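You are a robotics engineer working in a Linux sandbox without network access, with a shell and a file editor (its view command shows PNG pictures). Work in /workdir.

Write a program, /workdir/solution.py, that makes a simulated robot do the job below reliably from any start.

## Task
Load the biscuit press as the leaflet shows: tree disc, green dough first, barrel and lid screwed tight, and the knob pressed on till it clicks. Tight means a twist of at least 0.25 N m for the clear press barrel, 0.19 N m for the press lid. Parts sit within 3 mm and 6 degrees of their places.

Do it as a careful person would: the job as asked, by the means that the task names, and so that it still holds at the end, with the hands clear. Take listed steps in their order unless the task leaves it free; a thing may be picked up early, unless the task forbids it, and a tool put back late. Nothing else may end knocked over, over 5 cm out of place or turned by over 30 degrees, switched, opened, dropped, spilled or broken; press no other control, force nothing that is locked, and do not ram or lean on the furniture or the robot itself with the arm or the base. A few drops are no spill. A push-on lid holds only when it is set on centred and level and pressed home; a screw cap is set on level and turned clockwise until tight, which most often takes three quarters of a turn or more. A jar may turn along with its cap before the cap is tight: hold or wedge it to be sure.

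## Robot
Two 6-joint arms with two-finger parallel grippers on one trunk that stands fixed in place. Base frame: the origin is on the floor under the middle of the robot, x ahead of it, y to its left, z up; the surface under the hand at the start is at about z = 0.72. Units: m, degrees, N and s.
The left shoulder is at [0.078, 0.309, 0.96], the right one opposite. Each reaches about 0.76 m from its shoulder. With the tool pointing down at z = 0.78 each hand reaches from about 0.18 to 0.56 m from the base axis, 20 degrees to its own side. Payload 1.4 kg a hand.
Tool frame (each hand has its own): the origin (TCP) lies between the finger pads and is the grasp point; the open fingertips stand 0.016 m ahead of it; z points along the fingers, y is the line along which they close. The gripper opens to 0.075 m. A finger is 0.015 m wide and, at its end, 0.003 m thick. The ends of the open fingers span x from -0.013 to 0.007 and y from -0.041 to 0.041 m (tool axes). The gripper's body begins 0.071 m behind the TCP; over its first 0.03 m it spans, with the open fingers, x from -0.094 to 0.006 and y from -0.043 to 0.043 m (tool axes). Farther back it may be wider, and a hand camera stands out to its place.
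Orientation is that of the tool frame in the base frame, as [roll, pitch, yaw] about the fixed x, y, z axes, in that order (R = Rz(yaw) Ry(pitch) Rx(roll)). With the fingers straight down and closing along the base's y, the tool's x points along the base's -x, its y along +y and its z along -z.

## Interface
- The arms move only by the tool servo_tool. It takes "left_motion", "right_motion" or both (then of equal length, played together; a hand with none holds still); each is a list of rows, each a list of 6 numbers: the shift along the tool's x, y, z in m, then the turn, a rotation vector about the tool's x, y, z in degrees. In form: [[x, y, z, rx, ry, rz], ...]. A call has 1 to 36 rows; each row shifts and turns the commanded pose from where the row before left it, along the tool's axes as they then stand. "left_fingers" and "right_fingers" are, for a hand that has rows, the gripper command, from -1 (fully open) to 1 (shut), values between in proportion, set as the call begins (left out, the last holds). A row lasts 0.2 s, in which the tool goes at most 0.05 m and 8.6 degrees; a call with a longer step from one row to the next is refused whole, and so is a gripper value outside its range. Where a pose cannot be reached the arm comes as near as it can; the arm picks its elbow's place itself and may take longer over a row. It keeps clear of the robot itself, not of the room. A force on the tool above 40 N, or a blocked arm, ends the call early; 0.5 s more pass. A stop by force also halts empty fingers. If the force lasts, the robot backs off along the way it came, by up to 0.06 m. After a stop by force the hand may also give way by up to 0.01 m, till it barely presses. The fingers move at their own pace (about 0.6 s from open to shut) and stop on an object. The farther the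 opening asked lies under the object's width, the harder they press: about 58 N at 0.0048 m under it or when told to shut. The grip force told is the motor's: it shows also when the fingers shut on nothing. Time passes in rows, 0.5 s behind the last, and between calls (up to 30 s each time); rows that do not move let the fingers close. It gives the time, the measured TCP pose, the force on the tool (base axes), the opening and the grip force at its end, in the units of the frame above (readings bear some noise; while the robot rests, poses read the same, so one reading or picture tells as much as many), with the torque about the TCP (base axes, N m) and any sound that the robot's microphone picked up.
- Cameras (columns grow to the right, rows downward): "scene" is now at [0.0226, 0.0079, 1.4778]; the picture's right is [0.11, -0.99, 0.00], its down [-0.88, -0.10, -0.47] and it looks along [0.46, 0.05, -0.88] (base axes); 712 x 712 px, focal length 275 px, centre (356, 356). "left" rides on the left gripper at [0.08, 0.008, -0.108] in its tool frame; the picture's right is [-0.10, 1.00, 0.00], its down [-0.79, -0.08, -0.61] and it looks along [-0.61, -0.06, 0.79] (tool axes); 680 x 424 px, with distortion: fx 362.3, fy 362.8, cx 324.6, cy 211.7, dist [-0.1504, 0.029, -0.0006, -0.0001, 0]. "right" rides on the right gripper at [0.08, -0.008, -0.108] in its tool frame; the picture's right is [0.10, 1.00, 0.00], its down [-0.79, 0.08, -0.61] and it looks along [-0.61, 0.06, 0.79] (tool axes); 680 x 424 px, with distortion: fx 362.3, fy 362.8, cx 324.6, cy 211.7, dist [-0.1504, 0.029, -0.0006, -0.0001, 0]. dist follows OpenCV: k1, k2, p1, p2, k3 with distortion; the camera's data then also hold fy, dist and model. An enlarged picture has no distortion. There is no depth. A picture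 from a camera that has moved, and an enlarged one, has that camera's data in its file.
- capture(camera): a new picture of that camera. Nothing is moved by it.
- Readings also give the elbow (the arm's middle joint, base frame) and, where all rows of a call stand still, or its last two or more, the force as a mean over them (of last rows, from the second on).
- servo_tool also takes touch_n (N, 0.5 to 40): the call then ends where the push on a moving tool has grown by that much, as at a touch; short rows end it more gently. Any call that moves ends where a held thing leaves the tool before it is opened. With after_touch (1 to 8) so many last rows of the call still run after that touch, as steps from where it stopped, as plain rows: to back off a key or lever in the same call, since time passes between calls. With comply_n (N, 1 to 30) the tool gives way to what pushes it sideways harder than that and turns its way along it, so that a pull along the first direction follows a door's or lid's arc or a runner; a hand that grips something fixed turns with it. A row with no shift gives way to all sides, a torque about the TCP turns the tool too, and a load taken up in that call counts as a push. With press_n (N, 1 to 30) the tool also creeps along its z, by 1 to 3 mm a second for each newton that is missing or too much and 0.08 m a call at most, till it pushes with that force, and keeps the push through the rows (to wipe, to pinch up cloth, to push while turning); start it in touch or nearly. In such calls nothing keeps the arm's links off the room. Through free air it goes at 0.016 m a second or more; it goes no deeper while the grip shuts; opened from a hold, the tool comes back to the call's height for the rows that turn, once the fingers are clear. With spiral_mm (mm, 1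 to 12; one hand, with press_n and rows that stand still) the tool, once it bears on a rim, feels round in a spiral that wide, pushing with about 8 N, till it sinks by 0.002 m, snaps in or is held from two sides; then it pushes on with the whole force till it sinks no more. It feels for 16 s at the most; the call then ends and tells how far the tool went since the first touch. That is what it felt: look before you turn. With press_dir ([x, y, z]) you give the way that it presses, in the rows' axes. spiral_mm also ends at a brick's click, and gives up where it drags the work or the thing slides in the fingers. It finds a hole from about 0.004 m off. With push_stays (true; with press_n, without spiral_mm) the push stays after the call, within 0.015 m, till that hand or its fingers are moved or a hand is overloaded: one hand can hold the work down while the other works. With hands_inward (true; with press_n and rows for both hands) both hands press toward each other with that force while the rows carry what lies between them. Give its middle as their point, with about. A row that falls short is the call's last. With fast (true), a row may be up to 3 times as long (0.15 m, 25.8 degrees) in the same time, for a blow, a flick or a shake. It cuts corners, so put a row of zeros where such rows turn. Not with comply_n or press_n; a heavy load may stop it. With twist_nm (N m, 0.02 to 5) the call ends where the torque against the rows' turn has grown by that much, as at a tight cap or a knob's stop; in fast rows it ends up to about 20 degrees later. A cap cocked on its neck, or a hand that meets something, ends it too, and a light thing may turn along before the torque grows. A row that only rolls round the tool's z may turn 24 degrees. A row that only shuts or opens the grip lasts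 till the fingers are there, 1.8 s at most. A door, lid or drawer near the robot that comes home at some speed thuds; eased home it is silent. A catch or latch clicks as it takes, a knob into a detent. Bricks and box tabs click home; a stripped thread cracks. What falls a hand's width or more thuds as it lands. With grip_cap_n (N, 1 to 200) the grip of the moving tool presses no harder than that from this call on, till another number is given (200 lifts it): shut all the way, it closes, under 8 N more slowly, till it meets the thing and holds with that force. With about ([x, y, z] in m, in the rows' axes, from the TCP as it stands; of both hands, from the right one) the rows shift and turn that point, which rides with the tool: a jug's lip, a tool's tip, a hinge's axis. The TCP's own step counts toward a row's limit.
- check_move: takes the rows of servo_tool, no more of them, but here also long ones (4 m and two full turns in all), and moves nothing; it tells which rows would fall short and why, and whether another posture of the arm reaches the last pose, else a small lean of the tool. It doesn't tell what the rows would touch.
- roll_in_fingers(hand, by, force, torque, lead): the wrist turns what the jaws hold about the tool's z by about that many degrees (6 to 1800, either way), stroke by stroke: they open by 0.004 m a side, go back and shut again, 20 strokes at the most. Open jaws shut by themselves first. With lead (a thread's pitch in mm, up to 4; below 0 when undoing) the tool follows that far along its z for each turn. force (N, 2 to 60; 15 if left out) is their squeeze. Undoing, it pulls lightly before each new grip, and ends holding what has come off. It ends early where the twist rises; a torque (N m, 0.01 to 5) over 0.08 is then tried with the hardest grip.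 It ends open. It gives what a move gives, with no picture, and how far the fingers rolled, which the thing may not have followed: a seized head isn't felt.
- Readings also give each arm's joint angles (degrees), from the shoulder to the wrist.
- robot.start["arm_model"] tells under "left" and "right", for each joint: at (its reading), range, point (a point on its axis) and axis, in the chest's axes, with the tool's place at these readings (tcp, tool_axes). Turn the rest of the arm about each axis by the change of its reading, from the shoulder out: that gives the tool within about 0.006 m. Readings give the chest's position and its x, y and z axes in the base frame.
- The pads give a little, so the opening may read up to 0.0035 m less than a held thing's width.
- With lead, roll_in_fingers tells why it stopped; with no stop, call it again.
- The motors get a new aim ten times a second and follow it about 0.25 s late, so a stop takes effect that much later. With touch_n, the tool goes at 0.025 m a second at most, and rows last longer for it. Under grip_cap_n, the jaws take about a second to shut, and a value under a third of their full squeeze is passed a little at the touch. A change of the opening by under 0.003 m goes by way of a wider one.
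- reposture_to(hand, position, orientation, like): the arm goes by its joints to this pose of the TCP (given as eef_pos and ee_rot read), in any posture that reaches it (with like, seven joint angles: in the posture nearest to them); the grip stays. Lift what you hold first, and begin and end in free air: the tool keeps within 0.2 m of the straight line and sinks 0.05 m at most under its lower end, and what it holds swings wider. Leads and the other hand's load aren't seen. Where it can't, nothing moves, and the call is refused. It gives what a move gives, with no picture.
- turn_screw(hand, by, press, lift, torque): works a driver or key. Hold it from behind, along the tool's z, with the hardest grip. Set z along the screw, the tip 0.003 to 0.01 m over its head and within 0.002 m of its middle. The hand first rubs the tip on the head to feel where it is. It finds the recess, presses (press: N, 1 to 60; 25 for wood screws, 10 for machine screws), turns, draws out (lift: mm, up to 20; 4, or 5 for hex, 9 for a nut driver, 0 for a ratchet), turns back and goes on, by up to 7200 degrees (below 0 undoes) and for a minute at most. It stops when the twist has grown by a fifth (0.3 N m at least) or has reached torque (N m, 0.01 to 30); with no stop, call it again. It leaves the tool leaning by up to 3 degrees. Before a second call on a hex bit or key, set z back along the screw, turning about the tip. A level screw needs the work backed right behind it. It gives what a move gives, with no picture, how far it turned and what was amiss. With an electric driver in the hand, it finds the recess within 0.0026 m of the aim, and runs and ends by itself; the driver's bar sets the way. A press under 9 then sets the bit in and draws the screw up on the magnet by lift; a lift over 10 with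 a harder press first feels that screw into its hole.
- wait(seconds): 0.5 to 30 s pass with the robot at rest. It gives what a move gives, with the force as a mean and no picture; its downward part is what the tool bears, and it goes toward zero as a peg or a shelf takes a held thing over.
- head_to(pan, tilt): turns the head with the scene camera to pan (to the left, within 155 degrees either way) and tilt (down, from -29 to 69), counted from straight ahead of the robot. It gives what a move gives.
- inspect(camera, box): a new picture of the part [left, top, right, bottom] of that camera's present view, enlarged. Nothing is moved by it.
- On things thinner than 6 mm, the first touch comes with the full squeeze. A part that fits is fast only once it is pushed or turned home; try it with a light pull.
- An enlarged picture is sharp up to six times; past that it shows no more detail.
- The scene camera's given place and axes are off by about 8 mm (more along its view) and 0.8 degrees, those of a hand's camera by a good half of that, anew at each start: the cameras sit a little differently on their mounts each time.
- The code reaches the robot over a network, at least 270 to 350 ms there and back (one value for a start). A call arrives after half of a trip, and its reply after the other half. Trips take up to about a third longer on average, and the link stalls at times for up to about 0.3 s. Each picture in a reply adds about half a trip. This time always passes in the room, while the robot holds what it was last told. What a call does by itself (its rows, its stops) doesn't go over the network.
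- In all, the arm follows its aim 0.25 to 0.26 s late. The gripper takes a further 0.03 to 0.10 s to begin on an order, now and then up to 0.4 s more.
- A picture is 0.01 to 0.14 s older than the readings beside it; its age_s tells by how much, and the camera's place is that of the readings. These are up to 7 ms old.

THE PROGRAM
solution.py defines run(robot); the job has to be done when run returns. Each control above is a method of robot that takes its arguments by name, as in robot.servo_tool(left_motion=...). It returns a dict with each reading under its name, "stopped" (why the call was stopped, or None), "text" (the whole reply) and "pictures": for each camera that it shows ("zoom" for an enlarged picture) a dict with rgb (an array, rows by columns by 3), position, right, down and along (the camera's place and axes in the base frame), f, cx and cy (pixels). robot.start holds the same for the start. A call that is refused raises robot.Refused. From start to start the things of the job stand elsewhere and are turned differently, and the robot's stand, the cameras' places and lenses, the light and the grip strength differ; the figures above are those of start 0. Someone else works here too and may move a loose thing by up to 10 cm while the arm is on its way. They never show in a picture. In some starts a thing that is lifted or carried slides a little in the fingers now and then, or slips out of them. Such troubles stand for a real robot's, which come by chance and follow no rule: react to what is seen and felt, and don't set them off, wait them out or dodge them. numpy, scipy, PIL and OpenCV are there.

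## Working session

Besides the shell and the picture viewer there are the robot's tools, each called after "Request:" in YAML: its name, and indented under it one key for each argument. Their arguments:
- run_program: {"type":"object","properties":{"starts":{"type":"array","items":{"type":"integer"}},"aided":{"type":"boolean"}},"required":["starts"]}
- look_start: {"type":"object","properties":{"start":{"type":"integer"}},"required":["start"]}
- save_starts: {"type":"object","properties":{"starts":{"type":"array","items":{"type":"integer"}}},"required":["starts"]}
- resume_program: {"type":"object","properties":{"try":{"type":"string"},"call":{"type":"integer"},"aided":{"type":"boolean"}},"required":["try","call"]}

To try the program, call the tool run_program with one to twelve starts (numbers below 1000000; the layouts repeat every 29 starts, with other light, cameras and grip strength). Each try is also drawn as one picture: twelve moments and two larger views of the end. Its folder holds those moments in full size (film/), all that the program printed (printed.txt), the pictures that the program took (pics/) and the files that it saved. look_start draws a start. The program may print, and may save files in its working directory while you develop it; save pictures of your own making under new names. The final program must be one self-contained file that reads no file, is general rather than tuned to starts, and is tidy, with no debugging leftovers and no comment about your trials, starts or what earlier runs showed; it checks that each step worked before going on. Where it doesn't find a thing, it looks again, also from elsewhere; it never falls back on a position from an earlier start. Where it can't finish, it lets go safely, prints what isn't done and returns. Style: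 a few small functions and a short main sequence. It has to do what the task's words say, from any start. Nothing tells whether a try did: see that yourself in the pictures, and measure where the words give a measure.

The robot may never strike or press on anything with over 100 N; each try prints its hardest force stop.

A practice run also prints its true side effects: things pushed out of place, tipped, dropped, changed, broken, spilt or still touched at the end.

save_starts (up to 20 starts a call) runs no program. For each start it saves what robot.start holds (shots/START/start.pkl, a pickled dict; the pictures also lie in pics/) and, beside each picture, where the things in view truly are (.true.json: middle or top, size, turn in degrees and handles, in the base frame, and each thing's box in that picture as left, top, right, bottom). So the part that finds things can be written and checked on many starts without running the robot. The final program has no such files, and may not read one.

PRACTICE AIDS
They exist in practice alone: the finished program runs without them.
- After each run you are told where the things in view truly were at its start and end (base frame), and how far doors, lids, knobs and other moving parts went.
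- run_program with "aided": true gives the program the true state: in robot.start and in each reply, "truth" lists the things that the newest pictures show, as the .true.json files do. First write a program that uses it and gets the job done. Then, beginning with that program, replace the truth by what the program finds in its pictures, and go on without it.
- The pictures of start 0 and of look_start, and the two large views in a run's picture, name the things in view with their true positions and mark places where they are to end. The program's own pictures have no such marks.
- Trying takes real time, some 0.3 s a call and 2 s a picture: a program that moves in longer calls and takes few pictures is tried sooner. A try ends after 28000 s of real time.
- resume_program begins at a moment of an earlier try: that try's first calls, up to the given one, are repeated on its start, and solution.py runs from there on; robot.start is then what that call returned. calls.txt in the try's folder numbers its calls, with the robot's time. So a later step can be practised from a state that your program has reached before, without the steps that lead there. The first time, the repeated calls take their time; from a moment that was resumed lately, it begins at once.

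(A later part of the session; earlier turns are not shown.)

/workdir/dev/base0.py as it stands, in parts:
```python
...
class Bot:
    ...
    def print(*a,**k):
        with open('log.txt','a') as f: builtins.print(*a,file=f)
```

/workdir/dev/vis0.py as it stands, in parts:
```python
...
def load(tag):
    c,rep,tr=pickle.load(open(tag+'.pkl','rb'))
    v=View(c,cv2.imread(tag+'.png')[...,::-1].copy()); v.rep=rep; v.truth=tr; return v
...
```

View /workdir/tmp/a.png

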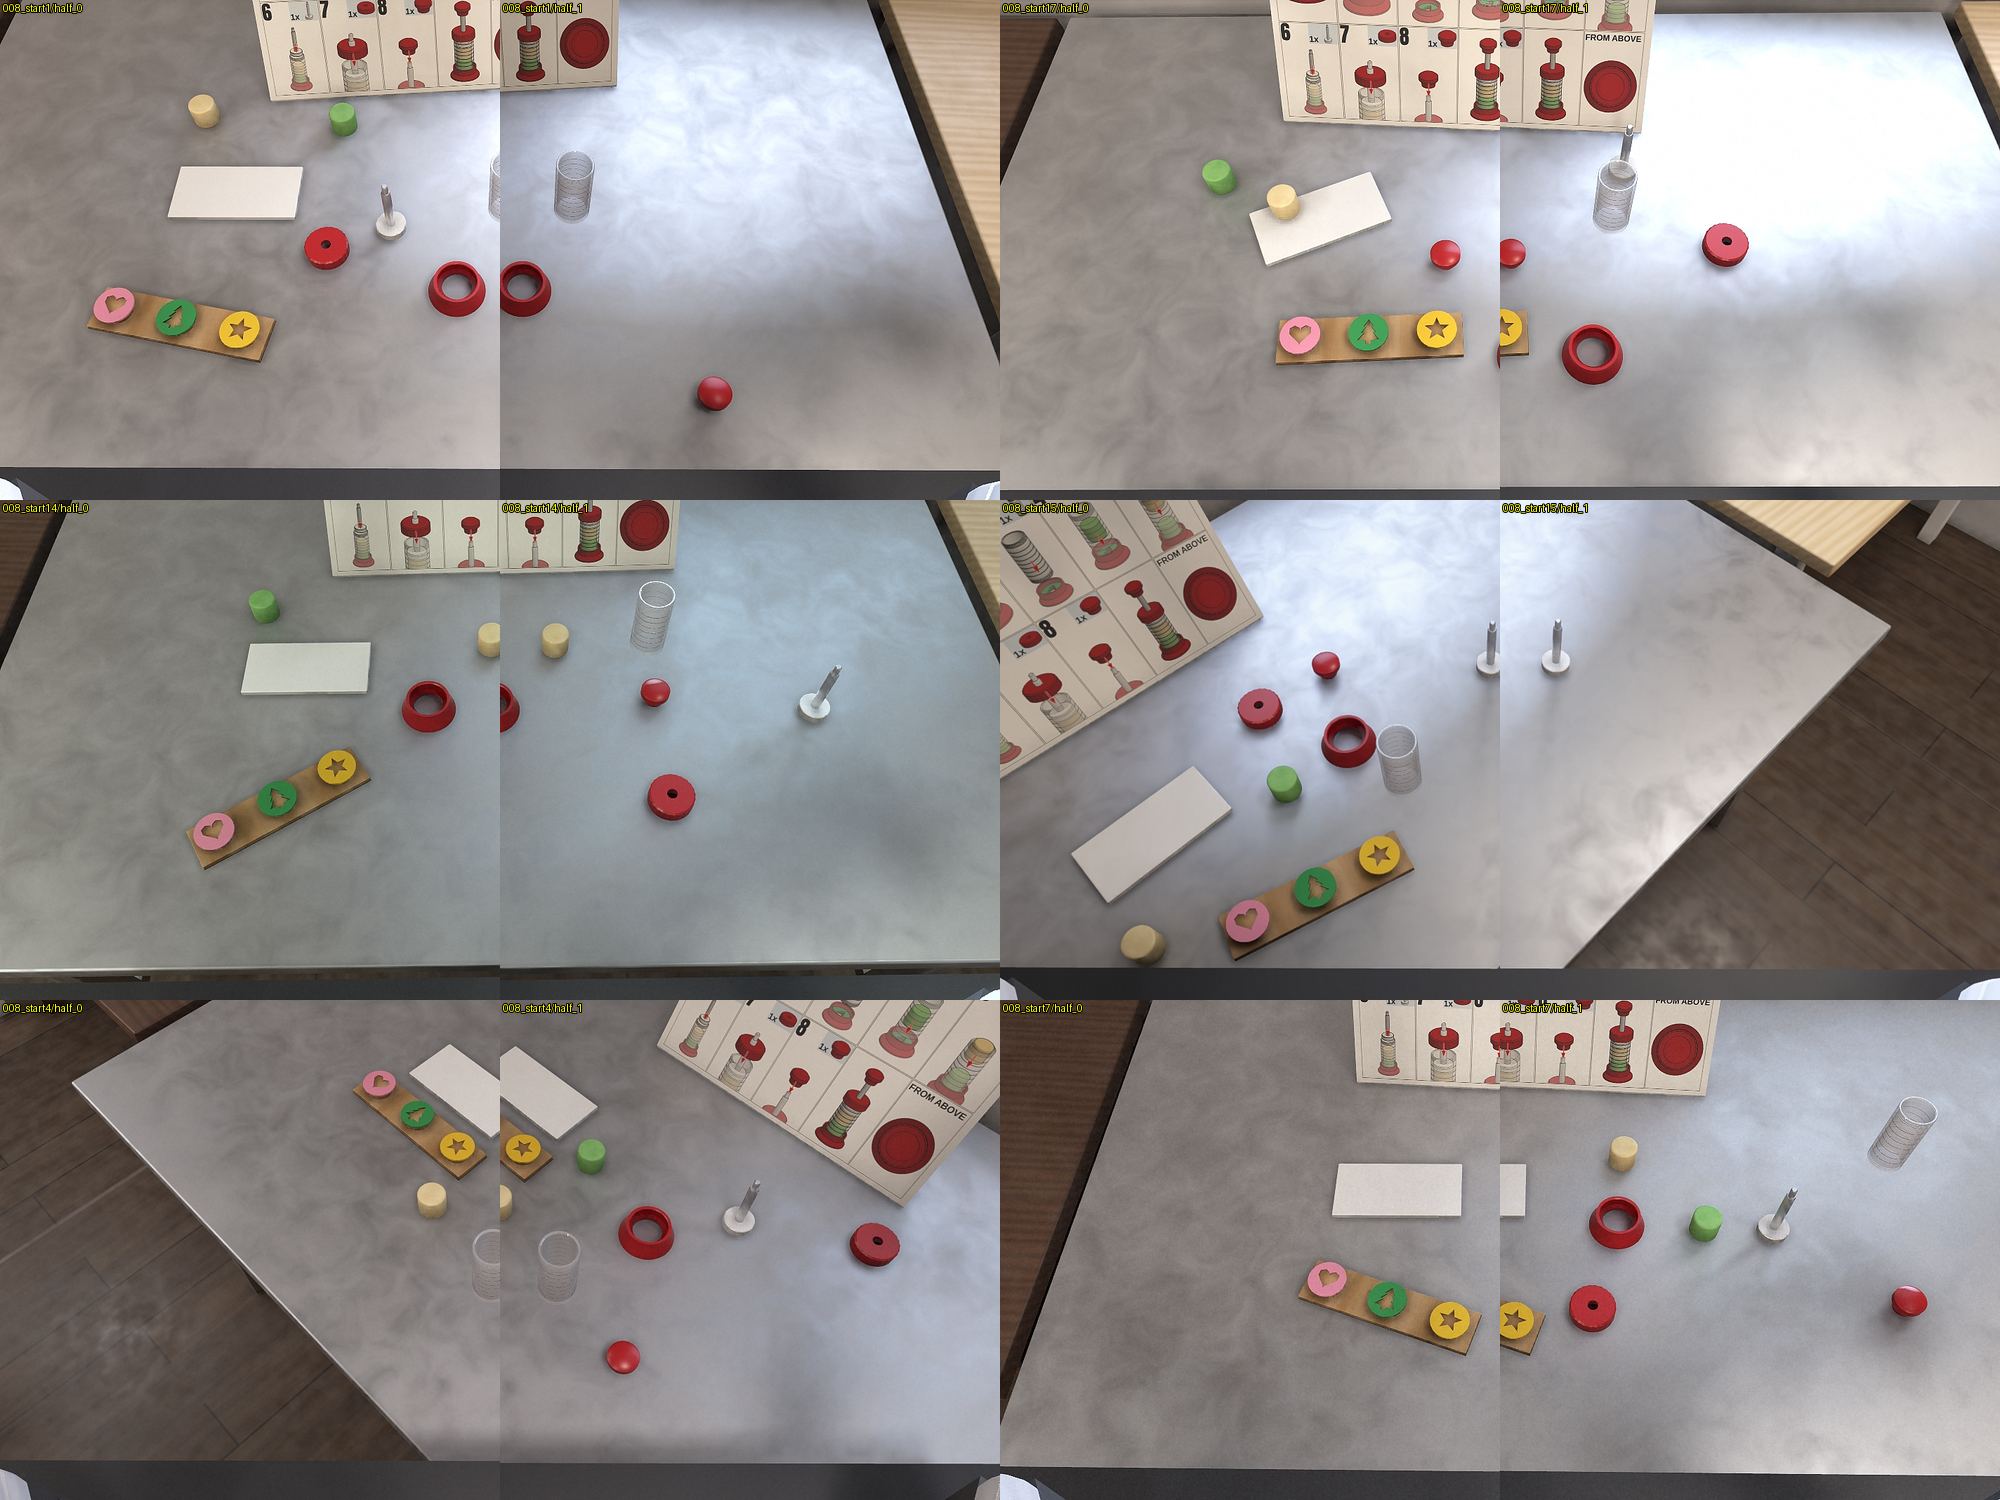

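```bash
cd /workdir && ls . dev src runs && cat dev/base0.py
```

```text
.:
dev
pics
runs
shots
solution.py
src
start0
tmp

dev:
base0.py
bundle.py
ctl.py
e1.py
e2.py
e3.py
e4.py
e5.py
e6.py
finger.py
kinfit.py
mont.py
rings.py
shape.py
vis0.py

runs:
002_start0
003_start0
004_start10
005_start13
005_start42
005_start71
006_start13
007_start13
007_start8
008_start0
008_start1
008_start12
008_start13
008_start14
008_start15
008_start16
008_start17
008_start4
008_start6
008_start7
008_start9

src:
1_geometry.py
2_shapes.py
3_vision.py
import numpy as np, pickle, time
from scipy.spatial.transform import Rotation as Ro
np.set_printoptions(precision=4,suppress=True,linewidth=170)
def rv(v): return Ro.from_rotvec(np.asarray(v,float),degrees=True).as_matrix()
def vr(R): return Ro.from_matrix(R).as_rotvec(degrees=True)
DOWN=np.diag([-1.,1,-1])
def ori(yaw,lean=0): return rv([0,0,yaw])@rv([0,-lean,0])@DOWN
class Bot:
    def __init__(s,robot):
        s.r=robot; s.last=robot.start
        s.cmd={h:s.pose(h) for h in ('left','right')}
    def pose(s,h): return np.array(s.last[h+'_eef_pos']),Ro.from_euler('xyz',s.last[h+'_ee_rot'],degrees=True).as_matrix()
    def rows(s,h,p,R,step=.04,turn=8):
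        p0,R0=s.cmd[h]; p=np.array(p,float); w=vr(R0.T@R)
        n=int(max(1,np.ceil(np.linalg.norm(p-p0)/step),np.ceil(np.linalg.norm(w)/turn)))
        return [[float(x) for x in np.r_[(R0@rv(w*i/n)).T@(p-p0)/n,w/n]] for i in range(n)]
    def go(s,h,p,R=None,f=None,step=.04,turn=8,still=0,quiet=False,**kw):
        R=s.cmd[h][1] if R is None else R
        rows=s.rows(h,p,R,step,turn)+[[0]*6]*still
        if f is not None: kw[h+'_fingers']=f
        for i in range(0,len(rows),36):
            s.last=s.r.servo_tool(**{h+'_motion':rows[i:i+36]},**kw)
            if s.last['stopped']: break
        s.cmd[h]=(np.array(p,float),R)
        if not quiet: s.show(h)
        return s.last
    def show(s,h):
        p,R=s.pose(h); L=s.last
        extra=[l for l in L['text'].split('\n') if not l.startswith(('left_','right_','chest','head pan','time_s','left joints','right joints'))]
        print(f"#{s.r._n} t{L['time_s']} {h[0]} p{p} e{np.round((p-s.cmd[h][0])*1e3,1)} r{np.round(vr(R@s.cmd[h][1].T),1)} F{L[h+'_force']} T{L[h+'_wrist_torque']} w{L[h+'_gripper_width']} g{L[h+'_grasp_force']}",L['stopped'] or '',*extra)
    def cam(s,h):
        if not hasattr(s,'mount'):
            s.mount={}
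            for k,sg in (('left',1),('right',-1)):
                M=np.array([[-.098*sg,.9952,0],[-.787,-.077*sg,-.612],[-.609,-.06*sg,.791]]).T
                s.mount[k]=(np.array([.08,.008*sg,-.108]),M)
        p,R=s.pose(h); return p+R@s.mount[h][0],R@s.mount[h][1]
    def zoom(s,h,pt,rad,tag=None):
        if h=='scene':
            c=s.r.start['pictures'].get('scene') or s.__dict__.get('sc') or s.r.capture(camera='scene')['pictures']['scene']; s.sc=c
            v=np.array([c['right'],c['down'],c['along']])@(np.array(pt)-c['position'])
            u=v[:2]/v[2]*c['f']+356; r=c['f']*rad/v[2]; W,H=712,712
        else:
            p,R=s.cam(h); v=R.T@(np.array(pt)-p); x=v[:2]/v[2]; r2=x@x
            u=x*(1-.1504*r2+.029*r2*r2)*362.3+[324.6,211.7]; r=362*rad/v[2]; W,H=680,424
        box=[int(max(0,u[0]-r)),int(max(0,u[1]-r)),int(min(W,u[0]+r)),int(min(H,u[1]+r))]
        a=s.r.inspect(camera=h,box=box); z=a['pictures']['zoom']
        print('zoom',tag,box,a['text'],z['rgb'].shape,z['f'],z['cx'],z['cy'])
        if tag:
            from PIL import Image
            Image.fromarray(z['rgb']).save(tag+'.png')
            pickle.dump(({k:v for k,v in z.items() if k!='rgb'},{k:v for k,v in s.last.items() if k!='pictures'},a.get('truth')),open(tag+'.pkl','wb'))
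        return z
def T(rep,n): return np.array([t for t in rep['truth'] if n in t['name']][0]['centre'])
def TT(rep,*ns):
    print('   ','; '.join(f"{n} {t['centre']} yaw {t.get('yaw')} tilt {t.get('tilt')} {t.get('foot_top_z')}" for n in ns for t in rep['truth'] if n in t['name']))
def bearing(h,p): return np.degrees(np.arctan2(p[1]-(.3 if h=='left' else -.3),p[0]-.06))
LIM=np.array([[-148,173],[-88,118],[2,175],[-88,88],[2,178],[-118,118.]])
FL=np.array([[0,0,1],[0,1,0],[-1,0,0.]])
def fk(h,q,full=False):
    s=1 if h=='left' else -1
    R=np.eye(3); p=np.array([.06,.3*s,.96]); J=[]
    for ax,an,l in (([0,0,-s],q[0],[.02,0,0]),([0,1,0],q[1],[0,0,.264]),([0,1,0],q[2]-90,[.245,0,.06]),([0,1,0],q[3],[.074,0,0]),([0,0,s],q[4]-90,[0,0,0]),([-s,0,0],q[5],[.1663,0,-.044])):
        J.append((p,R@ax)); R=R@rv(np.array(ax)*an); p=p+R@l
    return (p,R@FL,J) if full else (p,R@FL)
def ik(h,p,R):
    s=1 if h=='left' else -1
    w=p-R@[.044,0,.1663]-[.06,.3*s,.96]; a=np.arctan2(w[1],w[0]); L=rv([0,0,-np.degrees(a)])@R@FL.T
    pitch,yaw,roll=Ro.from_matrix(L).as_euler('YZX')
    x=np.hypot(*w[:2])-.02-.074*np.cos(pitch); z=w[2]+.074*np.sin(pitch); l1,l2=.264,np.hypot(.245,.06)
    c=(x*x+z*z-l1*l1-l2*l2)/(2*l1*l2)
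    if abs(c)>1: return np.full(6,np.nan)
    e=np.arccos(c); q2=np.arctan2(x,z)-np.arctan2(l2*np.sin(e),l1+l2*c); q3=e+np.arctan2(.06,.245)
    return np.degrees([-s*a,q2,q3,pitch-q2-q3+np.pi/2,s*yaw+np.pi/2,-s*roll])
def okq(q,m=4): return bool(np.all((q>LIM[:,0]+m)&(q<LIM[:,1]-m)))
def Q(rep,h): return np.delete(rep[h+'_joint angles'],2)
import builtins,os
if not os.path.exists('dev/base0.py') or 'solution' in __name__:
    def print(*a,**k):
        with open('log.txt','a') as f: builtins.print(*a,file=f)
```

```bash
cd /workdir && cat src/1_geometry.py src/2_shapes.py src/3_vision.py
```

```text
"""Loads the biscuit press: tree disc, barrel, green dough, cream dough, plunger, lid, knob.

All parts are solids of revolution. They are found by fitting their outlines to enlarged pictures: first
from the head, then from the hand, which sees the part it holds and the place it goes to in one picture.
Lengths are in m and angles in degrees; a pose is a pair (position, rotation matrix) in the base frame.
"""
from collections import namedtuple

import cv2
import numpy as np
from scipy.spatial.transform import Rotation

TABLE = 0.72
UP = np.array([0.0, 0.0, 1.0])
MM = 0.001


class Trouble(Exception):
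    """A step did not work."""


# ---------------------------------------------------------------- geometry

def norm(v):
    return np.linalg.norm(v, axis=-1)


def unit(v):
    return v / np.maximum(norm(v), 1e-12)[..., None]


def turn(vector):
    return Rotation.from_rotvec(np.array(vector, float), degrees=True).as_matrix()


def turn_of(R):
    return Rotation.from_matrix(R).as_rotvec(degrees=True)


def angle(a, b):
    return np.degrees(np.arctan2(norm(np.cross(a, b)), a @ b))


def swing(a, b):
    """The smallest rotation that takes direction a to direction b."""
    return turn(unit(np.cross(a, b) + [1e-12, 0, 0]) * angle(a, b))


def flat(v):
    return v * [1, 1, 0]


def heading(v):
    return np.degrees(np.arctan2(v[1], v[0]))


def facing(yaw, lean=0.0):
    """The tool pointing down with its jaws level, then leaning so that it points toward yaw."""
    return turn([0, 0, yaw]) @ turn([0, 180 - lean, 0])


def between(start, end, step, degrees=8.0):
    """Evenly spaced poses after start, up to end."""
    shift, twist = end[0] - start[0], turn_of(start[1].T @ end[1])
    n = int(np.ceil(max(norm(shift) / step, norm(twist) / degrees, 1)))
    return [(start[0] + shift * k / n, start[1] @ turn(twist * k / n)) for k in range(1, n + 1)]


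def grid(spans, steps):
    axes = [np.arange(-int(span / step), int(span / step) + 1) * step for span, step in zip(spans, steps)]
    return np.stack(np.meshgrid(*axes), -1).reshape(-1, len(axes))


# ---------------------------------------------------------------- the parts

OUTLINE, CREASE, RING = range(3)
RED, GREEN, CREAM = (0, 16, 0.42, 1), (120, 45, 0.22, 1), (41, 13, 0.2, 0.68)   # hue, its spread, saturation
YELLOW, PINK = (46, 14, 0.55, 1), (338, 22, 0.2, 0.62)


class Shape:
    """A solid of revolution: its half section as (radius, height) in mm, its sharp corners and printed rings."""

    def __init__(self, name, colour, section, creases=(), rings=()):
        self.name, self.colour, self.creases = name, colour, creases
        self.section, self.rings = np.array(section) * MM, np.array(rings) * MM
        self.radius, self.height = self.section.max(0)

    def hit(self, eye, points):
        """For each point, the least t at which eye + t (point - eye) meets the surface."""
        (r0, z0), (r1, z1) = self.section.T, np.roll(self.section, -1, 0).T
        d = (points - eye)[..., None]
        across, toward, off = d[:, 0] ** 2 + d[:, 1] ** 2, d[:, 0] * eye[0] + d[:, 1] * eye[1], eye[:2] @ eye[:2]
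        with np.errstate(all="ignore"):
            t = (z0 - eye[2]) / d[:, 2]
            r = np.sqrt(across * t * t + 2 * toward * t + off)
            first = np.where((z0 == z1) & ((r - r0) * (r - r1) <= 0) & (t > 0), t, np.inf)
            slope = (r1 - r0) / (z1 - z0)
            r_eye, r_step = r0 + slope * (eye[2] - z0), slope * d[:, 2]
            a, b, c = across - r_step ** 2, toward - r_eye * r_step, off - r_eye ** 2
            for sign in (-1, 1):
                t = (sign * np.sqrt(b * b - a * c) - b) / a
                z = eye[2] + t * d[:, 2]
                first = np.where(((z - z0) * (z - z1) <= 0) & (t > 0) & (r0 + r1 > 0), np.minimum(first, t), first)
        return first.min(1)

    def lines(self, eye, spacing):
        """Rows of (radius, height, bearing, radial and upward run, corner number): all that may be a contour."""
        near, rows = np.arctan2(eye[1], eye[0]), []
        for i, (r, z) in enumerate([*self.section, *[(self.radius + 0.1 * MM, z) for z in self.rings]]):
            n = int(2 * np.pi * r / spacing)
            rows += [(r, z, near + 2 * np.pi * (k + 0.5) / n, 0, 0, i) for k in range(n)]
        for (r, z), (dr, dz) in zip(self.section, np.roll(self.section, -1, 0) - self.section):
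            graze = (r + dr / dz * (eye[2] - z)) / norm(eye[:2]) if dz and r + dr / 2 else 1
            n = round(np.hypot(dr, dz) / spacing) if abs(graze) < 1 else 0
            rows += [(r + dr * (k + 0.5) / n, z + dz * (k + 0.5) / n, near + side * np.arccos(graze), dr, dz, -1)
                     for side in (-1, 1) for k in range(n)]
        return np.array(rows)

    def contour(self, eye, spacing):
        """The contour seen from eye, in the part's frame: points, outward normals and kinds."""
        r, z, bearing, dr, dz, corner = self.lines(eye, spacing).T
        c, s = np.cos(bearing), np.sin(bearing)
        points = np.c_[r * c, r * s, z]
        along = np.where((corner >= 0)[:, None], np.c_[-s, c, dz], np.c_[dr * c, dr * s, dz])
        normals, distance = unit(np.cross(along, points - eye)), norm(points - eye)
        ahead, behind = self.hit(eye, points + normals * 3e-5), self.hit(eye, points - normals * 3e-5)
        normals[behind > ahead] *= -1
        front, back = (np.minimum(ahead, behind) - 1) * distance, (np.maximum(ahead, behind) - 1) * distance
        crease = np.isin(corner, self.creases) & (back > -0.2 * MM)
        kinds = np.where(corner >= len(self.section), RING, np.where(np.isinf(back), OUTLINE, CREASE))
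        keep = (kinds == RING) | (abs(front) < 2 * MM) & (crease | (back > 4 * MM))
        return points[keep], normals[keep], kinds[keep]


DISC_SECTION = [(0, 0), (23.5, 0), (23.5, 2.5), (0, 2.5)]
ROLL_SECTION = [(0, 0), (17.5, 0), (18.5, 1), (18.5, 32), (17.9, 33.4), (16.5, 34), (0, 34)]
FOOT = Shape("press foot", RED, [(33, 0), (36, 0), (36, 3), (28.5, 12), (28.5, 26), (25.5, 26), (24.5, 25),
                                 (24.5, 14), (19, 14), (19, 8), (26, 8)], creases=(4, 5))
DISC, STAR, HEART = (Shape(name + " disc", colour, DISC_SECTION)
                     for name, colour in (("tree", GREEN), ("star", YELLOW), ("heart", PINK)))
BARREL = Shape("press barrel", None, [(21, 0), (24, 0), (24, 98), (21, 98)], creases=(2, 3), rings=range(16, 77, 10))
GREEN_ROLL, CREAM_ROLL = Shape("green dough roll", GREEN, ROLL_SECTION), Shape("cream dough roll", CREAM, ROLL_SECTION)
PLUNGER = Shape("press plunger", None, [(0, 0), (20, 0), (20, 10), (19, 11), (6, 11), (6, 80), (4, 80), (4, 92.8),
                                        (2, 94), (0, 94)], creases=(2,))
LID = Shape("press lid", RED, [(25, 0), (27.75, 0), (27.75, 14.4), (25.6, 16.7), (6.4, 16.7), (6.4, 11.3),
                               (25, 11.3)], creases=(4,))
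KNOB = Shape("plunger knob", RED, [(0, 0), (13, 0), (14.3, 11), (19, 13.5), (19, 21), (13.7, 25.2), (0, 25.5)],
             creases=(4,))


class Body(namedtuple("Body", "shape base axis match", defaults=(UP, 0.0))):
    """A part at a place: the middle of its underside, its axis, and the share of its contour that was seen."""

    def at(self, height):
        return self.base + self.axis * height

    @property
    def middle(self):
        return self.at(self.shape.height / 2)

    def carried(self, pose):
        return self._replace(base=pose[0] + pose[1] @ self.base, axis=pose[1] @ self.axis)

    def seen_from(self, pose):
        return self._replace(base=(self.base - pose[0]) @ pose[1], axis=self.axis @ pose[1])

    def contour(self, eye, spacing):
        R = swing(UP, self.axis)
        points, normals, kinds = self.shape.contour((eye - self.base) @ R, spacing)
        return points @ R.T + self.base, normals @ R.T, kinds

    def hides(self, eye, points):
        R = swing(UP, self.axis)
        return (self.shape is not BARREL) & (self.shape.hit((eye - self.base) @ R, (points - self.base) @ R) < 0.997)


# ---------------------------------------------------------------- seeing

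class View:
    """An enlarged picture and the pose of its camera. `masked` tells which points the fingers cover."""

    def __init__(self, picture, pose, tint, masked=None):
        self.rgb = picture["rgb"].astype(np.float32) / np.float32(tint)
        self.f, self.centre = picture["f"], np.array([picture["cx"], picture["cy"]]) - 0.5
        self.eye, self.R = pose
        self.size = np.array(self.rgb.shape[1::-1])
        self.masked = masked or (lambda points: np.zeros(len(points), bool))
        self.maps = {}

    def pixels(self, points):
        v = (points - self.eye) @ self.R
        return v[..., :2] / np.maximum(v[..., 2:], MM) * self.f + self.centre

    def pitch(self, point):
        """The length that one pixel covers at a point."""
        return max((point - self.eye) @ self.R[:, 2], 0.05) / self.f

    def shows(self, points, others=()):
        uv = self.pixels(points)
        seen = ((uv > 4) & (uv < self.size - 5)).all(-1) & ~self.masked(points)
        for other in others:
            seen &= ~other.hides(self.eye, points)
        return seen

    def coloured(self, colour):
        if colour not in self.maps:
            hue, spread, least, most = colour
            h, s, v = cv2.split(cv2.cvtColor(cv2.GaussianBlur(self.rgb, (0, 0), 0.8), cv2.COLOR_RGB2HSV))
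            self.maps[colour] = np.float32((abs((h - hue + 180) % 360 - 180) < spread) & (s > least) & (s <= most) & (v > 25))
        return self.maps[colour]

    def grain(self, colour, blur):
        """Per pixel, the direction of edges and lines as (cos, sin) of the doubled angle, fading where there are none."""
        if (colour, blur) not in self.maps:
            image = self.coloured(colour) if colour else np.log(self.rgb[..., 1] + 30)
            image = cv2.GaussianBlur(image, (0, 0), 0.7)
            gx, gy = cv2.Sobel(image, -1, 1, 0), cv2.Sobel(image, -1, 0, 1)
            tensor = cv2.GaussianBlur(np.dstack([gx * gx - gy * gy, 2 * gx * gy, gx * gx + gy * gy]), (0, 0), 0.7)
            floor = 2.0 if colour else 3 * np.median(tensor[..., 2]) + 1e-3
            self.maps[colour, blur] = cv2.GaussianBlur(tensor[..., :2] / (tensor[..., 2:] + floor), (0, 0), blur)
        return self.maps[colour, blur]


def sample(image, uv):
    return cv2.remap(image, uv.astype(np.float32), None, cv2.INTER_LINEAR)


def agreement(view, contour, shifts, colour, blur):
    """How well a contour runs along the picture's edges after each of the shifts, from -1 to 1."""
    points, normals, kinds = contour
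    n = unit(view.pixels(points + normals * 1e-4) - view.pixels(points))
    doubled, scores = np.c_[n[:, 0] ** 2 - n[:, 1] ** 2, 2 * n[:, 0] * n[:, 1]], []
    for some in np.array_split(shifts, len(shifts) // 2000 + 1):
        uv = view.pixels(points + some[:, None])
        score = np.einsum("ijk,jk->i", sample(view.grain(colour, blur), uv), doubled) / len(points)
        scores.append(score * sample(view.coloured(colour), uv - n * (2 + 2 * blur)).mean(1) if colour else score)
    return np.concatenate(scores)


def search(view, guess, shifts, step, others=()):
    """The guess, moved by the best of the shifts."""
    points, normals, kinds = guess.contour(view.eye, 4 * MM if guess.shape is BARREL else 2 * MM)
    keep = view.shows(points, others) & ((kinds == OUTLINE) | (guess.shape.colour is None))
    if keep.sum() < 15:
        return guess._replace(match=0.0)
    blur = max(0.5, round(step / view.pitch(guess.middle)) / 2)
    scores = agreement(view, (points[keep], normals[keep], kinds[keep]), shifts, guess.shape.colour, blur)
    return guess._replace(base=guess.base + shifts[scores.argmax()], match=scores.max())


def edge_offsets(view, uv, n, rings, reach):
    """Along each normal: how many pixels off the clearest edge (or dark line) lies, and how clear it is."""
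    steps = np.arange(-np.ceil(reach) - 3, np.ceil(reach) + 3.1, 0.5)
    across = uv[:, None] + steps[:, None] * n[:, None]
    strip = np.mean([sample(view.rgb, across + k * n[:, None, ::-1] * [1, -1]) for k in (-1.5, -0.5, 0.5, 1.5)], 0)
    grey = strip[..., 1] + strip[..., 2]
    line = np.minimum(grey[:, :-10], grey[:, 10:]) / 2 + (grey[:, :-10] + grey[:, 10:]) / 4 - grey[:, 5:-5]
    clear = np.where(rings[:, None], line, norm(strip[:, 7:-3] - strip[:, 3:-7]))
    before, peak, after, steps = clear[:, :-2], clear[:, 1:-1], clear[:, 2:], steps[6:-6]
    peaks = np.maximum(peak, 0) * ((peak >= before) & (peak >= after))
    best = np.arange(len(uv)), np.argmax(np.sqrt(peaks) * np.exp(-0.5 * (steps / reach) ** 2), 1)
    fine = (before - after)[best] / np.minimum((before + after - 2 * peak)[best], -1e-6)
    return steps[best[1]] + 0.25 * np.clip(fine, -1, 1), peaks[best]


def snap(view, contour, pivot, reach, play, tilted):
    """The small shift and turn about pivot that lay a contour on the picture's edges, and the share that fits.

    play gives how far the result may stray (m, degrees); tilted is the turn already used up."""
    points, normals, kinds = contour
    uv = view.pixels(points)
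    n = (view.pixels(points + normals * 1e-4) - uv) / 1e-4
    offsets, clear = edge_offsets(view, uv, unit(n), kinds == RING, reach)
    J = np.c_[normals, np.radians(np.cross(points - pivot, normals))] * norm(n)[:, None]
    prior, x = np.repeat(2 / np.array(play), 3) ** 2, np.zeros(6)
    for scale in np.geomspace(reach, max(reach / 5, 0.4), 8):
        w = clear ** 2 / (clear ** 2 + 50) / (1 + ((offsets - J @ x) / scale) ** 2) ** 2
        x = np.linalg.solve((J.T * w) @ J + np.diag(prior), (J.T * w) @ offsets - prior * np.r_[0, 0, 0, tilted])
    return x[:3], x[3:], np.mean((abs(offsets - J @ x) < np.maximum(0.7, 0.2 * MM * norm(n))) & (clear > 4))


def fit(view, guess, slack=2 * MM, play=(0.02, 10), others=()):
    """The body near the guess whose contour lies on the picture's edges."""
    body, pitch = guess, view.pitch(guess.middle)
    for reach in np.geomspace(max(slack / pitch, 3), 2, 6):
        contour = body.contour(view.eye, max(3 * pitch, MM))
        keep = view.shows(contour[0], others)
        if keep.sum() < 15:
            return guess._replace(match=0.0)
        tilted = turn_of(swing(guess.axis, body.axis))
        shift, twist, match = snap(view, [c[keep] for c in contour], body.middle, reach, play, tilted)
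        axis = turn(twist) @ body.axis
        body = Body(body.shape, body.middle + shift - axis * body.shape.height / 2, axis, match)
    return body


def locate(view, guess, spread, depth, play=(0.02, 10), others=()):
    """Finds a part up to `spread` beside the guess and up to `depth` before or behind it."""
    step = max(spread / 20, 0.6 * MM)
    shifts = grid([spread, spread, depth], [step, step, 4 * MM]) @ swing(UP, guess.middle - view.eye).T
    found = [fit(view, search(view, guess, shifts, step, others), 1.5 * MM + step, play, others)]
    if guess.shape is BARREL:   # its rings also fit one ring higher or lower
        found += [fit(view, found[0]._replace(base=found[0].at(k * 10 * MM)), MM, play, others) for k in (-1, 1)]
    return max(found, key=lambda body: body.match)
```

```bash
cd /workdir && ls shots/8 shots/8/pics && python3 -c "
import json
for s in (8,10,5,11):
    d=json.load(open(f'shots/{s}/pics/000_scene.true.json'))
    print(s)
    for t in (d if isinstance(d,list) else d.get('things',d)): print('  ',{k:v for k,v in t.items() if k not in('box',)})
" | cut -c1-200; cat dev/e6.py; cat dev/ctl.py | head -40
```

```text
shots/8:
pics
start.pkl

shots/8/pics:
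000_left.json
000_left.png
000_left.true.json
000_right.json
000_right.png
000_right.true.json
000_scene.json
000_scene.png
000_scene.true.json
8
   {'name': 'biscuit press foot', 'centre': [0.498, -0.196, 0.733], 'size': [0.072, 0.072, 0.026], 'yaw': -82.0, 'tilt': 0, 'foot_top_z': [0.72, 0.746]}
   {'name': 'tree disc', 'centre': [0.453, 0.2, 0.741], 'size': [0.047, 0.047, 0.003], 'yaw': -97.0, 'tilt': 0, 'foot_top_z': [0.74, 0.743]}
   {'name': 'green dough roll', 'centre': [0.338, 0.013, 0.737], 'size': [0.037, 0.037, 0.034], 'yaw': -128.0, 'tilt': 0, 'foot_top_z': [0.72, 0.754]}
   {'name': 'cream dough roll', 'centre': [0.331, -0.059, 0.737], 'size': [0.037, 0.037, 0.034], 'yaw': -109.0, 'tilt': 0, 'foot_top_z': [0.72, 0.754]}
   {'name': 'press plunger', 'centre': [0.367, -0.166, 0.767], 'size': [0.04, 0.04, 0.094], 'yaw': -155.0, 'tilt': 0, 'foot_top_z': [0.72, 0.814]}
   {'name': 'clear press barrel', 'centre': [0.519, -0.042, 0.769], 'size': [0.048, 0.048, 0.098], 'yaw': 34.0, 'tilt': 0, 'foot_top_z': [0.72, 0.818]}
   {'name': 'press lid', 'centre': [0.651, -0.319, 0.728], 'size': [0.056, 0.056, 0.017], 'yaw': 132.0, 'tilt': 0, 'foot_top_z': [0.72, 0.737]}
   {'name': 'plunger knob', 'centre': [0.4, -0.257, 0.733], 'size': [0.038, 0.038, 0.026], 'yaw': -6.0, 'tilt': 0, 'foot_top_z': [0.72, 0.745]}
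   {'name': 'star disc', 'centre': [0.443, 0.121, 0.741], 'size': [0.047, 0.047, 0.003], 'yaw': -97.0, 'tilt': 0, 'foot_top_z': [0.74, 0.743]}
   {'name': 'disc holder', 'centre': [0.453, 0.2, 0.73], 'size': [0.055, 0.22, 0.02], 'yaw': -7.0, 'tilt': 0, 'foot_top_z': [0.72, 0.74]}
   {'name': 'heart disc', 'centre': [0.464, 0.279, 0.741], 'size': [0.047, 0.047, 0.003], 'yaw': -97.0, 'tilt': 0, 'foot_top_z': [0.74, 0.743]}
   {'name': 'dough board', 'centre': [0.56, 0.16, 0.724], 'size': [0.085, 0.17, 0.008], 'yaw': 0.0, 'tilt': 0, 'foot_top_z': [0.72, 0.728]}
10
   {'name': 'biscuit press foot', 'centre': [0.494, -0.274, 0.733], 'size': [0.072, 0.072, 0.026], 'yaw': 147.0, 'tilt': 0, 'foot_top_z': [0.72, 0.746]}
   {'name': 'tree disc', 'centre': [0.395, 0.206, 0.741], 'size': [0.047, 0.047, 0.003], 'yaw': -102.0, 'tilt': 0, 'foot_top_z': [0.74, 0.743]}
   {'name': 'green dough roll', 'centre': [0.611, 0.163, 0.737], 'size': [0.037, 0.037, 0.034], 'yaw': 137.0, 'tilt': 0, 'foot_top_z': [0.72, 0.754]}
   {'name': 'cream dough roll', 'centre': [0.394, -0.159, 0.737], 'size': [0.037, 0.037, 0.034], 'yaw': -83.0, 'tilt': 0, 'foot_top_z': [0.72, 0.754]}
   {'name': 'press plunger', 'centre': [0.335, -0.429, 0.767], 'size': [0.04, 0.04, 0.094], 'yaw': 162.0, 'tilt': 0, 'foot_top_z': [0.72, 0.814]}
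   {'name': 'clear press barrel', 'centre': [0.256, -0.338, 0.769], 'size': [0.048, 0.048, 0.098], 'yaw': 59.0, 'tilt': 0, 'foot_top_z': [0.72, 0.818]}
   {'name': 'press lid', 'centre': [0.457, -0.059, 0.728], 'size': [0.056, 0.056, 0.017], 'yaw': -58.0, 'tilt': 0, 'foot_top_z': [0.72, 0.737]}
   {'name': 'plunger knob', 'centre': [0.334, -0.03, 0.733], 'size': [0.038, 0.038, 0.026], 'yaw': -99.0, 'tilt': 0, 'foot_top_z': [0.72, 0.745]}
   {'name': 'star disc', 'centre': [0.379, 0.128, 0.741], 'size': [0.047, 0.047, 0.003], 'yaw': -102.0, 'tilt': 0, 'foot_top_z': [0.74, 0.743]}
   {'name': 'disc holder', 'centre': [0.395, 0.206, 0.73], 'size': [0.055, 0.22, 0.02], 'yaw': -12.0, 'tilt': 0, 'foot_top_z': [0.72, 0.74]}
   {'name': 'dough board', 'centre': [0.51, 0.16, 0.724], 'size': [0.085, 0.17, 0.008], 'yaw': 0.0, 'tilt': 0, 'foot_top_z': [0.72, 0.728]}
   {'name': 'heart disc', 'centre': [0.411, 0.284, 0.741], 'size': [0.047, 0.047, 0.003], 'yaw': -102.0, 'tilt': 0, 'foot_top_z': [0.74, 0.743]}
5
   {'name': 'biscuit press foot', 'centre': [0.576, -0.007, 0.733], 'size': [0.072, 0.072, 0.026], 'yaw': -17.0, 'tilt': 0, 'foot_top_z': [0.72, 0.746]}
   {'name': 'tree disc', 'centre': [0.393, 0.197, 0.741], 'size': [0.047, 0.047, 0.003], 'yaw': -88.0, 'tilt': 0, 'foot_top_z': [0.74, 0.743]}
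   {'name': 'green dough roll', 'centre': [0.328, 0.016, 0.737], 'size': [0.037, 0.037, 0.034], 'yaw': 12.0, 'tilt': 0, 'foot_top_z': [0.72, 0.754]}
   {'name': 'cream dough roll', 'centre': [0.449, 0.011, 0.737], 'size': [0.037, 0.037, 0.034], 'yaw': -118.0, 'tilt': 0, 'foot_top_z': [0.72, 0.754]}
   {'name': 'press plunger', 'centre': [0.446, -0.21, 0.767], 'size': [0.04, 0.04, 0.094], 'yaw': -56.0, 'tilt': 0, 'foot_top_z': [0.72, 0.814]}
   {'name': 'clear press barrel', 'centre': [0.343, -0.196, 0.769], 'size': [0.048, 0.048, 0.098], 'yaw': 33.0, 'tilt': 0, 'foot_top_z': [0.72, 0.818]}
   {'name': 'press lid', 'centre': [0.412, -0.376, 0.728], 'size': [0.056, 0.056, 0.017], 'yaw': 42.0, 'tilt': 0, 'foot_top_z': [0.72, 0.737]}
   {'name': 'plunger knob', 'centre': [0.547, -0.114, 0.733], 'size': [0.038, 0.038, 0.026], 'yaw': 81.0, 'tilt': 0, 'foot_top_z': [0.72, 0.745]}
   {'name': 'star disc', 'centre': [0.396, 0.117, 0.741], 'size': [0.047, 0.047, 0.003], 'yaw': -88.0, 'tilt': 0, 'foot_top_z': [0.74, 0.743]}
   {'name': 'disc holder', 'centre': [0.393, 0.197, 0.73], 'size': [0.055, 0.22, 0.02], 'yaw': 2.0, 'tilt': 0, 'foot_top_z': [0.72, 0.74]}
   {'name': 'heart disc', 'centre': [0.391, 0.277, 0.741], 'size': [0.047, 0.047, 0.003], 'yaw': -88.0, 'tilt': 0, 'foot_top_z': [0.74, 0.743]}
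   {'name': 'dough board', 'centre': [0.51, 0.16, 0.724], 'size': [0.085, 0.17, 0.008], 'yaw': 0.0, 'tilt': 0, 'foot_top_z': [0.72, 0.728]}
11
   {'name': 'biscuit press foot', 'centre': [0.348, -0.154, 0.733], 'size': [0.072, 0.072, 0.026], 'yaw': 93.0, 'tilt': 0, 'foot_top_z': [0.72, 0.746]}
   {'name': 'tree disc', 'centre': [0.365, 0.176, 0.741], 'size': [0.047, 0.047, 0.003], 'yaw': -66.0, 'tilt': 0, 'foot_top_z': [0.74, 0.743]}
   {'name': 'green dough roll', 'centre': [0.623, 0.073, 0.737], 'size': [0.037, 0.037, 0.034], 'yaw': -51.0, 'tilt': 0, 'foot_top_z': [0.72, 0.754]}
   {'name': 'cream dough roll', 'centre': [0.576, 0.271, 0.745], 'size': [0.037, 0.037, 0.034], 'yaw': 20.0, 'tilt': 0, 'foot_top_z': [0.728, 0.762]}
   {'name': 'press plunger', 'centre': [0.631, -0.175, 0.767], 'size': [0.04, 0.04, 0.094], 'yaw': 131.0, 'tilt': 0, 'foot_top_z': [0.72, 0.814]}
   {'name': 'clear press barrel', 'centre': [0.444, -0.155, 0.769], 'size': [0.048, 0.048, 0.098], 'yaw': -86.0, 'tilt': 0, 'foot_top_z': [0.72, 0.818]}
   {'name': 'press lid', 'centre': [0.524, -0.136, 0.728], 'size': [0.056, 0.056, 0.017], 'yaw': 69.0, 'tilt': 0, 'foot_top_z': [0.72, 0.737]}
   {'name': 'plunger knob', 'centre': [0.42, 0.013, 0.733], 'size': [0.038, 0.038, 0.026], 'yaw': 119.0, 'tilt': 0, 'foot_top_z': [0.72, 0.745]}
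   {'name': 'star disc', 'centre': [0.398, 0.104, 0.741], 'size': [0.047, 0.047, 0.003], 'yaw': -66.0, 'tilt': 0, 'foot_top_z': [0.74, 0.743]}
   {'name': 'disc holder', 'centre': [0.365, 0.176, 0.73], 'size': [0.055, 0.22, 0.02], 'yaw': 24.0, 'tilt': 0, 'foot_top_z': [0.72, 0.74]}
   {'name': 'heart disc', 'centre': [0.332, 0.249, 0.741], 'size': [0.047, 0.047, 0.003], 'yaw': -66.0, 'tilt': 0, 'foot_top_z': [0.74, 0.743]}
   {'name': 'dough board', 'centre': [0.569, 0.243, 0.724], 'size': [0.085, 0.17, 0.008], 'yaw': 8.0, 'tilt': 0, 'foot_top_z': [0.72, 0.728]}
def run(robot):
    b=Bot(robot)
    b.go('left',[.30,.50,.98],ori(40)); b.go('right',[.30,-.50,.98],ori(-40))
    r=robot.head_to(pan=0,tilt=60); print(r['pictures'].keys(), r['head pan, tilt'])
    r=robot.capture(camera='scene'); robot.start['pictures']['scene']=r['pictures']['scene']
    pickle.dump((r['truth']),open('truth.pkl','wb'))
    for i,(x,y) in enumerate([(.45,.27),(.45,-.27)]): b.zoom('scene',[x,y,.75],.31,f'half_{i}')
    for i,(x,y) in enumerate([(x,y) for x in (.31,.61) for y in (.34,0,-.34)]): b.zoom('scene',[x,y,.75],.215,f'tile_{i}')
import sys; sys.path.insert(0,'dev')
from base0 import *
L=pickle.load(open(sys.argv[1]+'/ctl.pkl','rb')); h='right'
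qc=np.array([ik(h,*l[1]) for l in L]); qm=np.array([ik(h,*l[2]) for l in L]); e=np.array([(l[2][0]-l[1][0])*1e3 for l in L]); tag=np.array([l[0] for l in L])
for t in 'AZYBCDV': print(t,e[tag==t].mean(0).round(2),e[tag==t].std(0).round(2),(qm-qc)[tag==t].mean(0).round(2),(qm-qc)[tag==t].std(0).round(2))
if len(sys.argv)>2:
  for i in list(range(28,62))+list(range(len(L)-18,len(L))): print(tag[i],(qc[i]-qc[i-1]).round(2)[:4],(qm[i]-qm[i-1]).round(2)[:4],(qm[i]-qc[i]).round(2),e[i].round(1))
```

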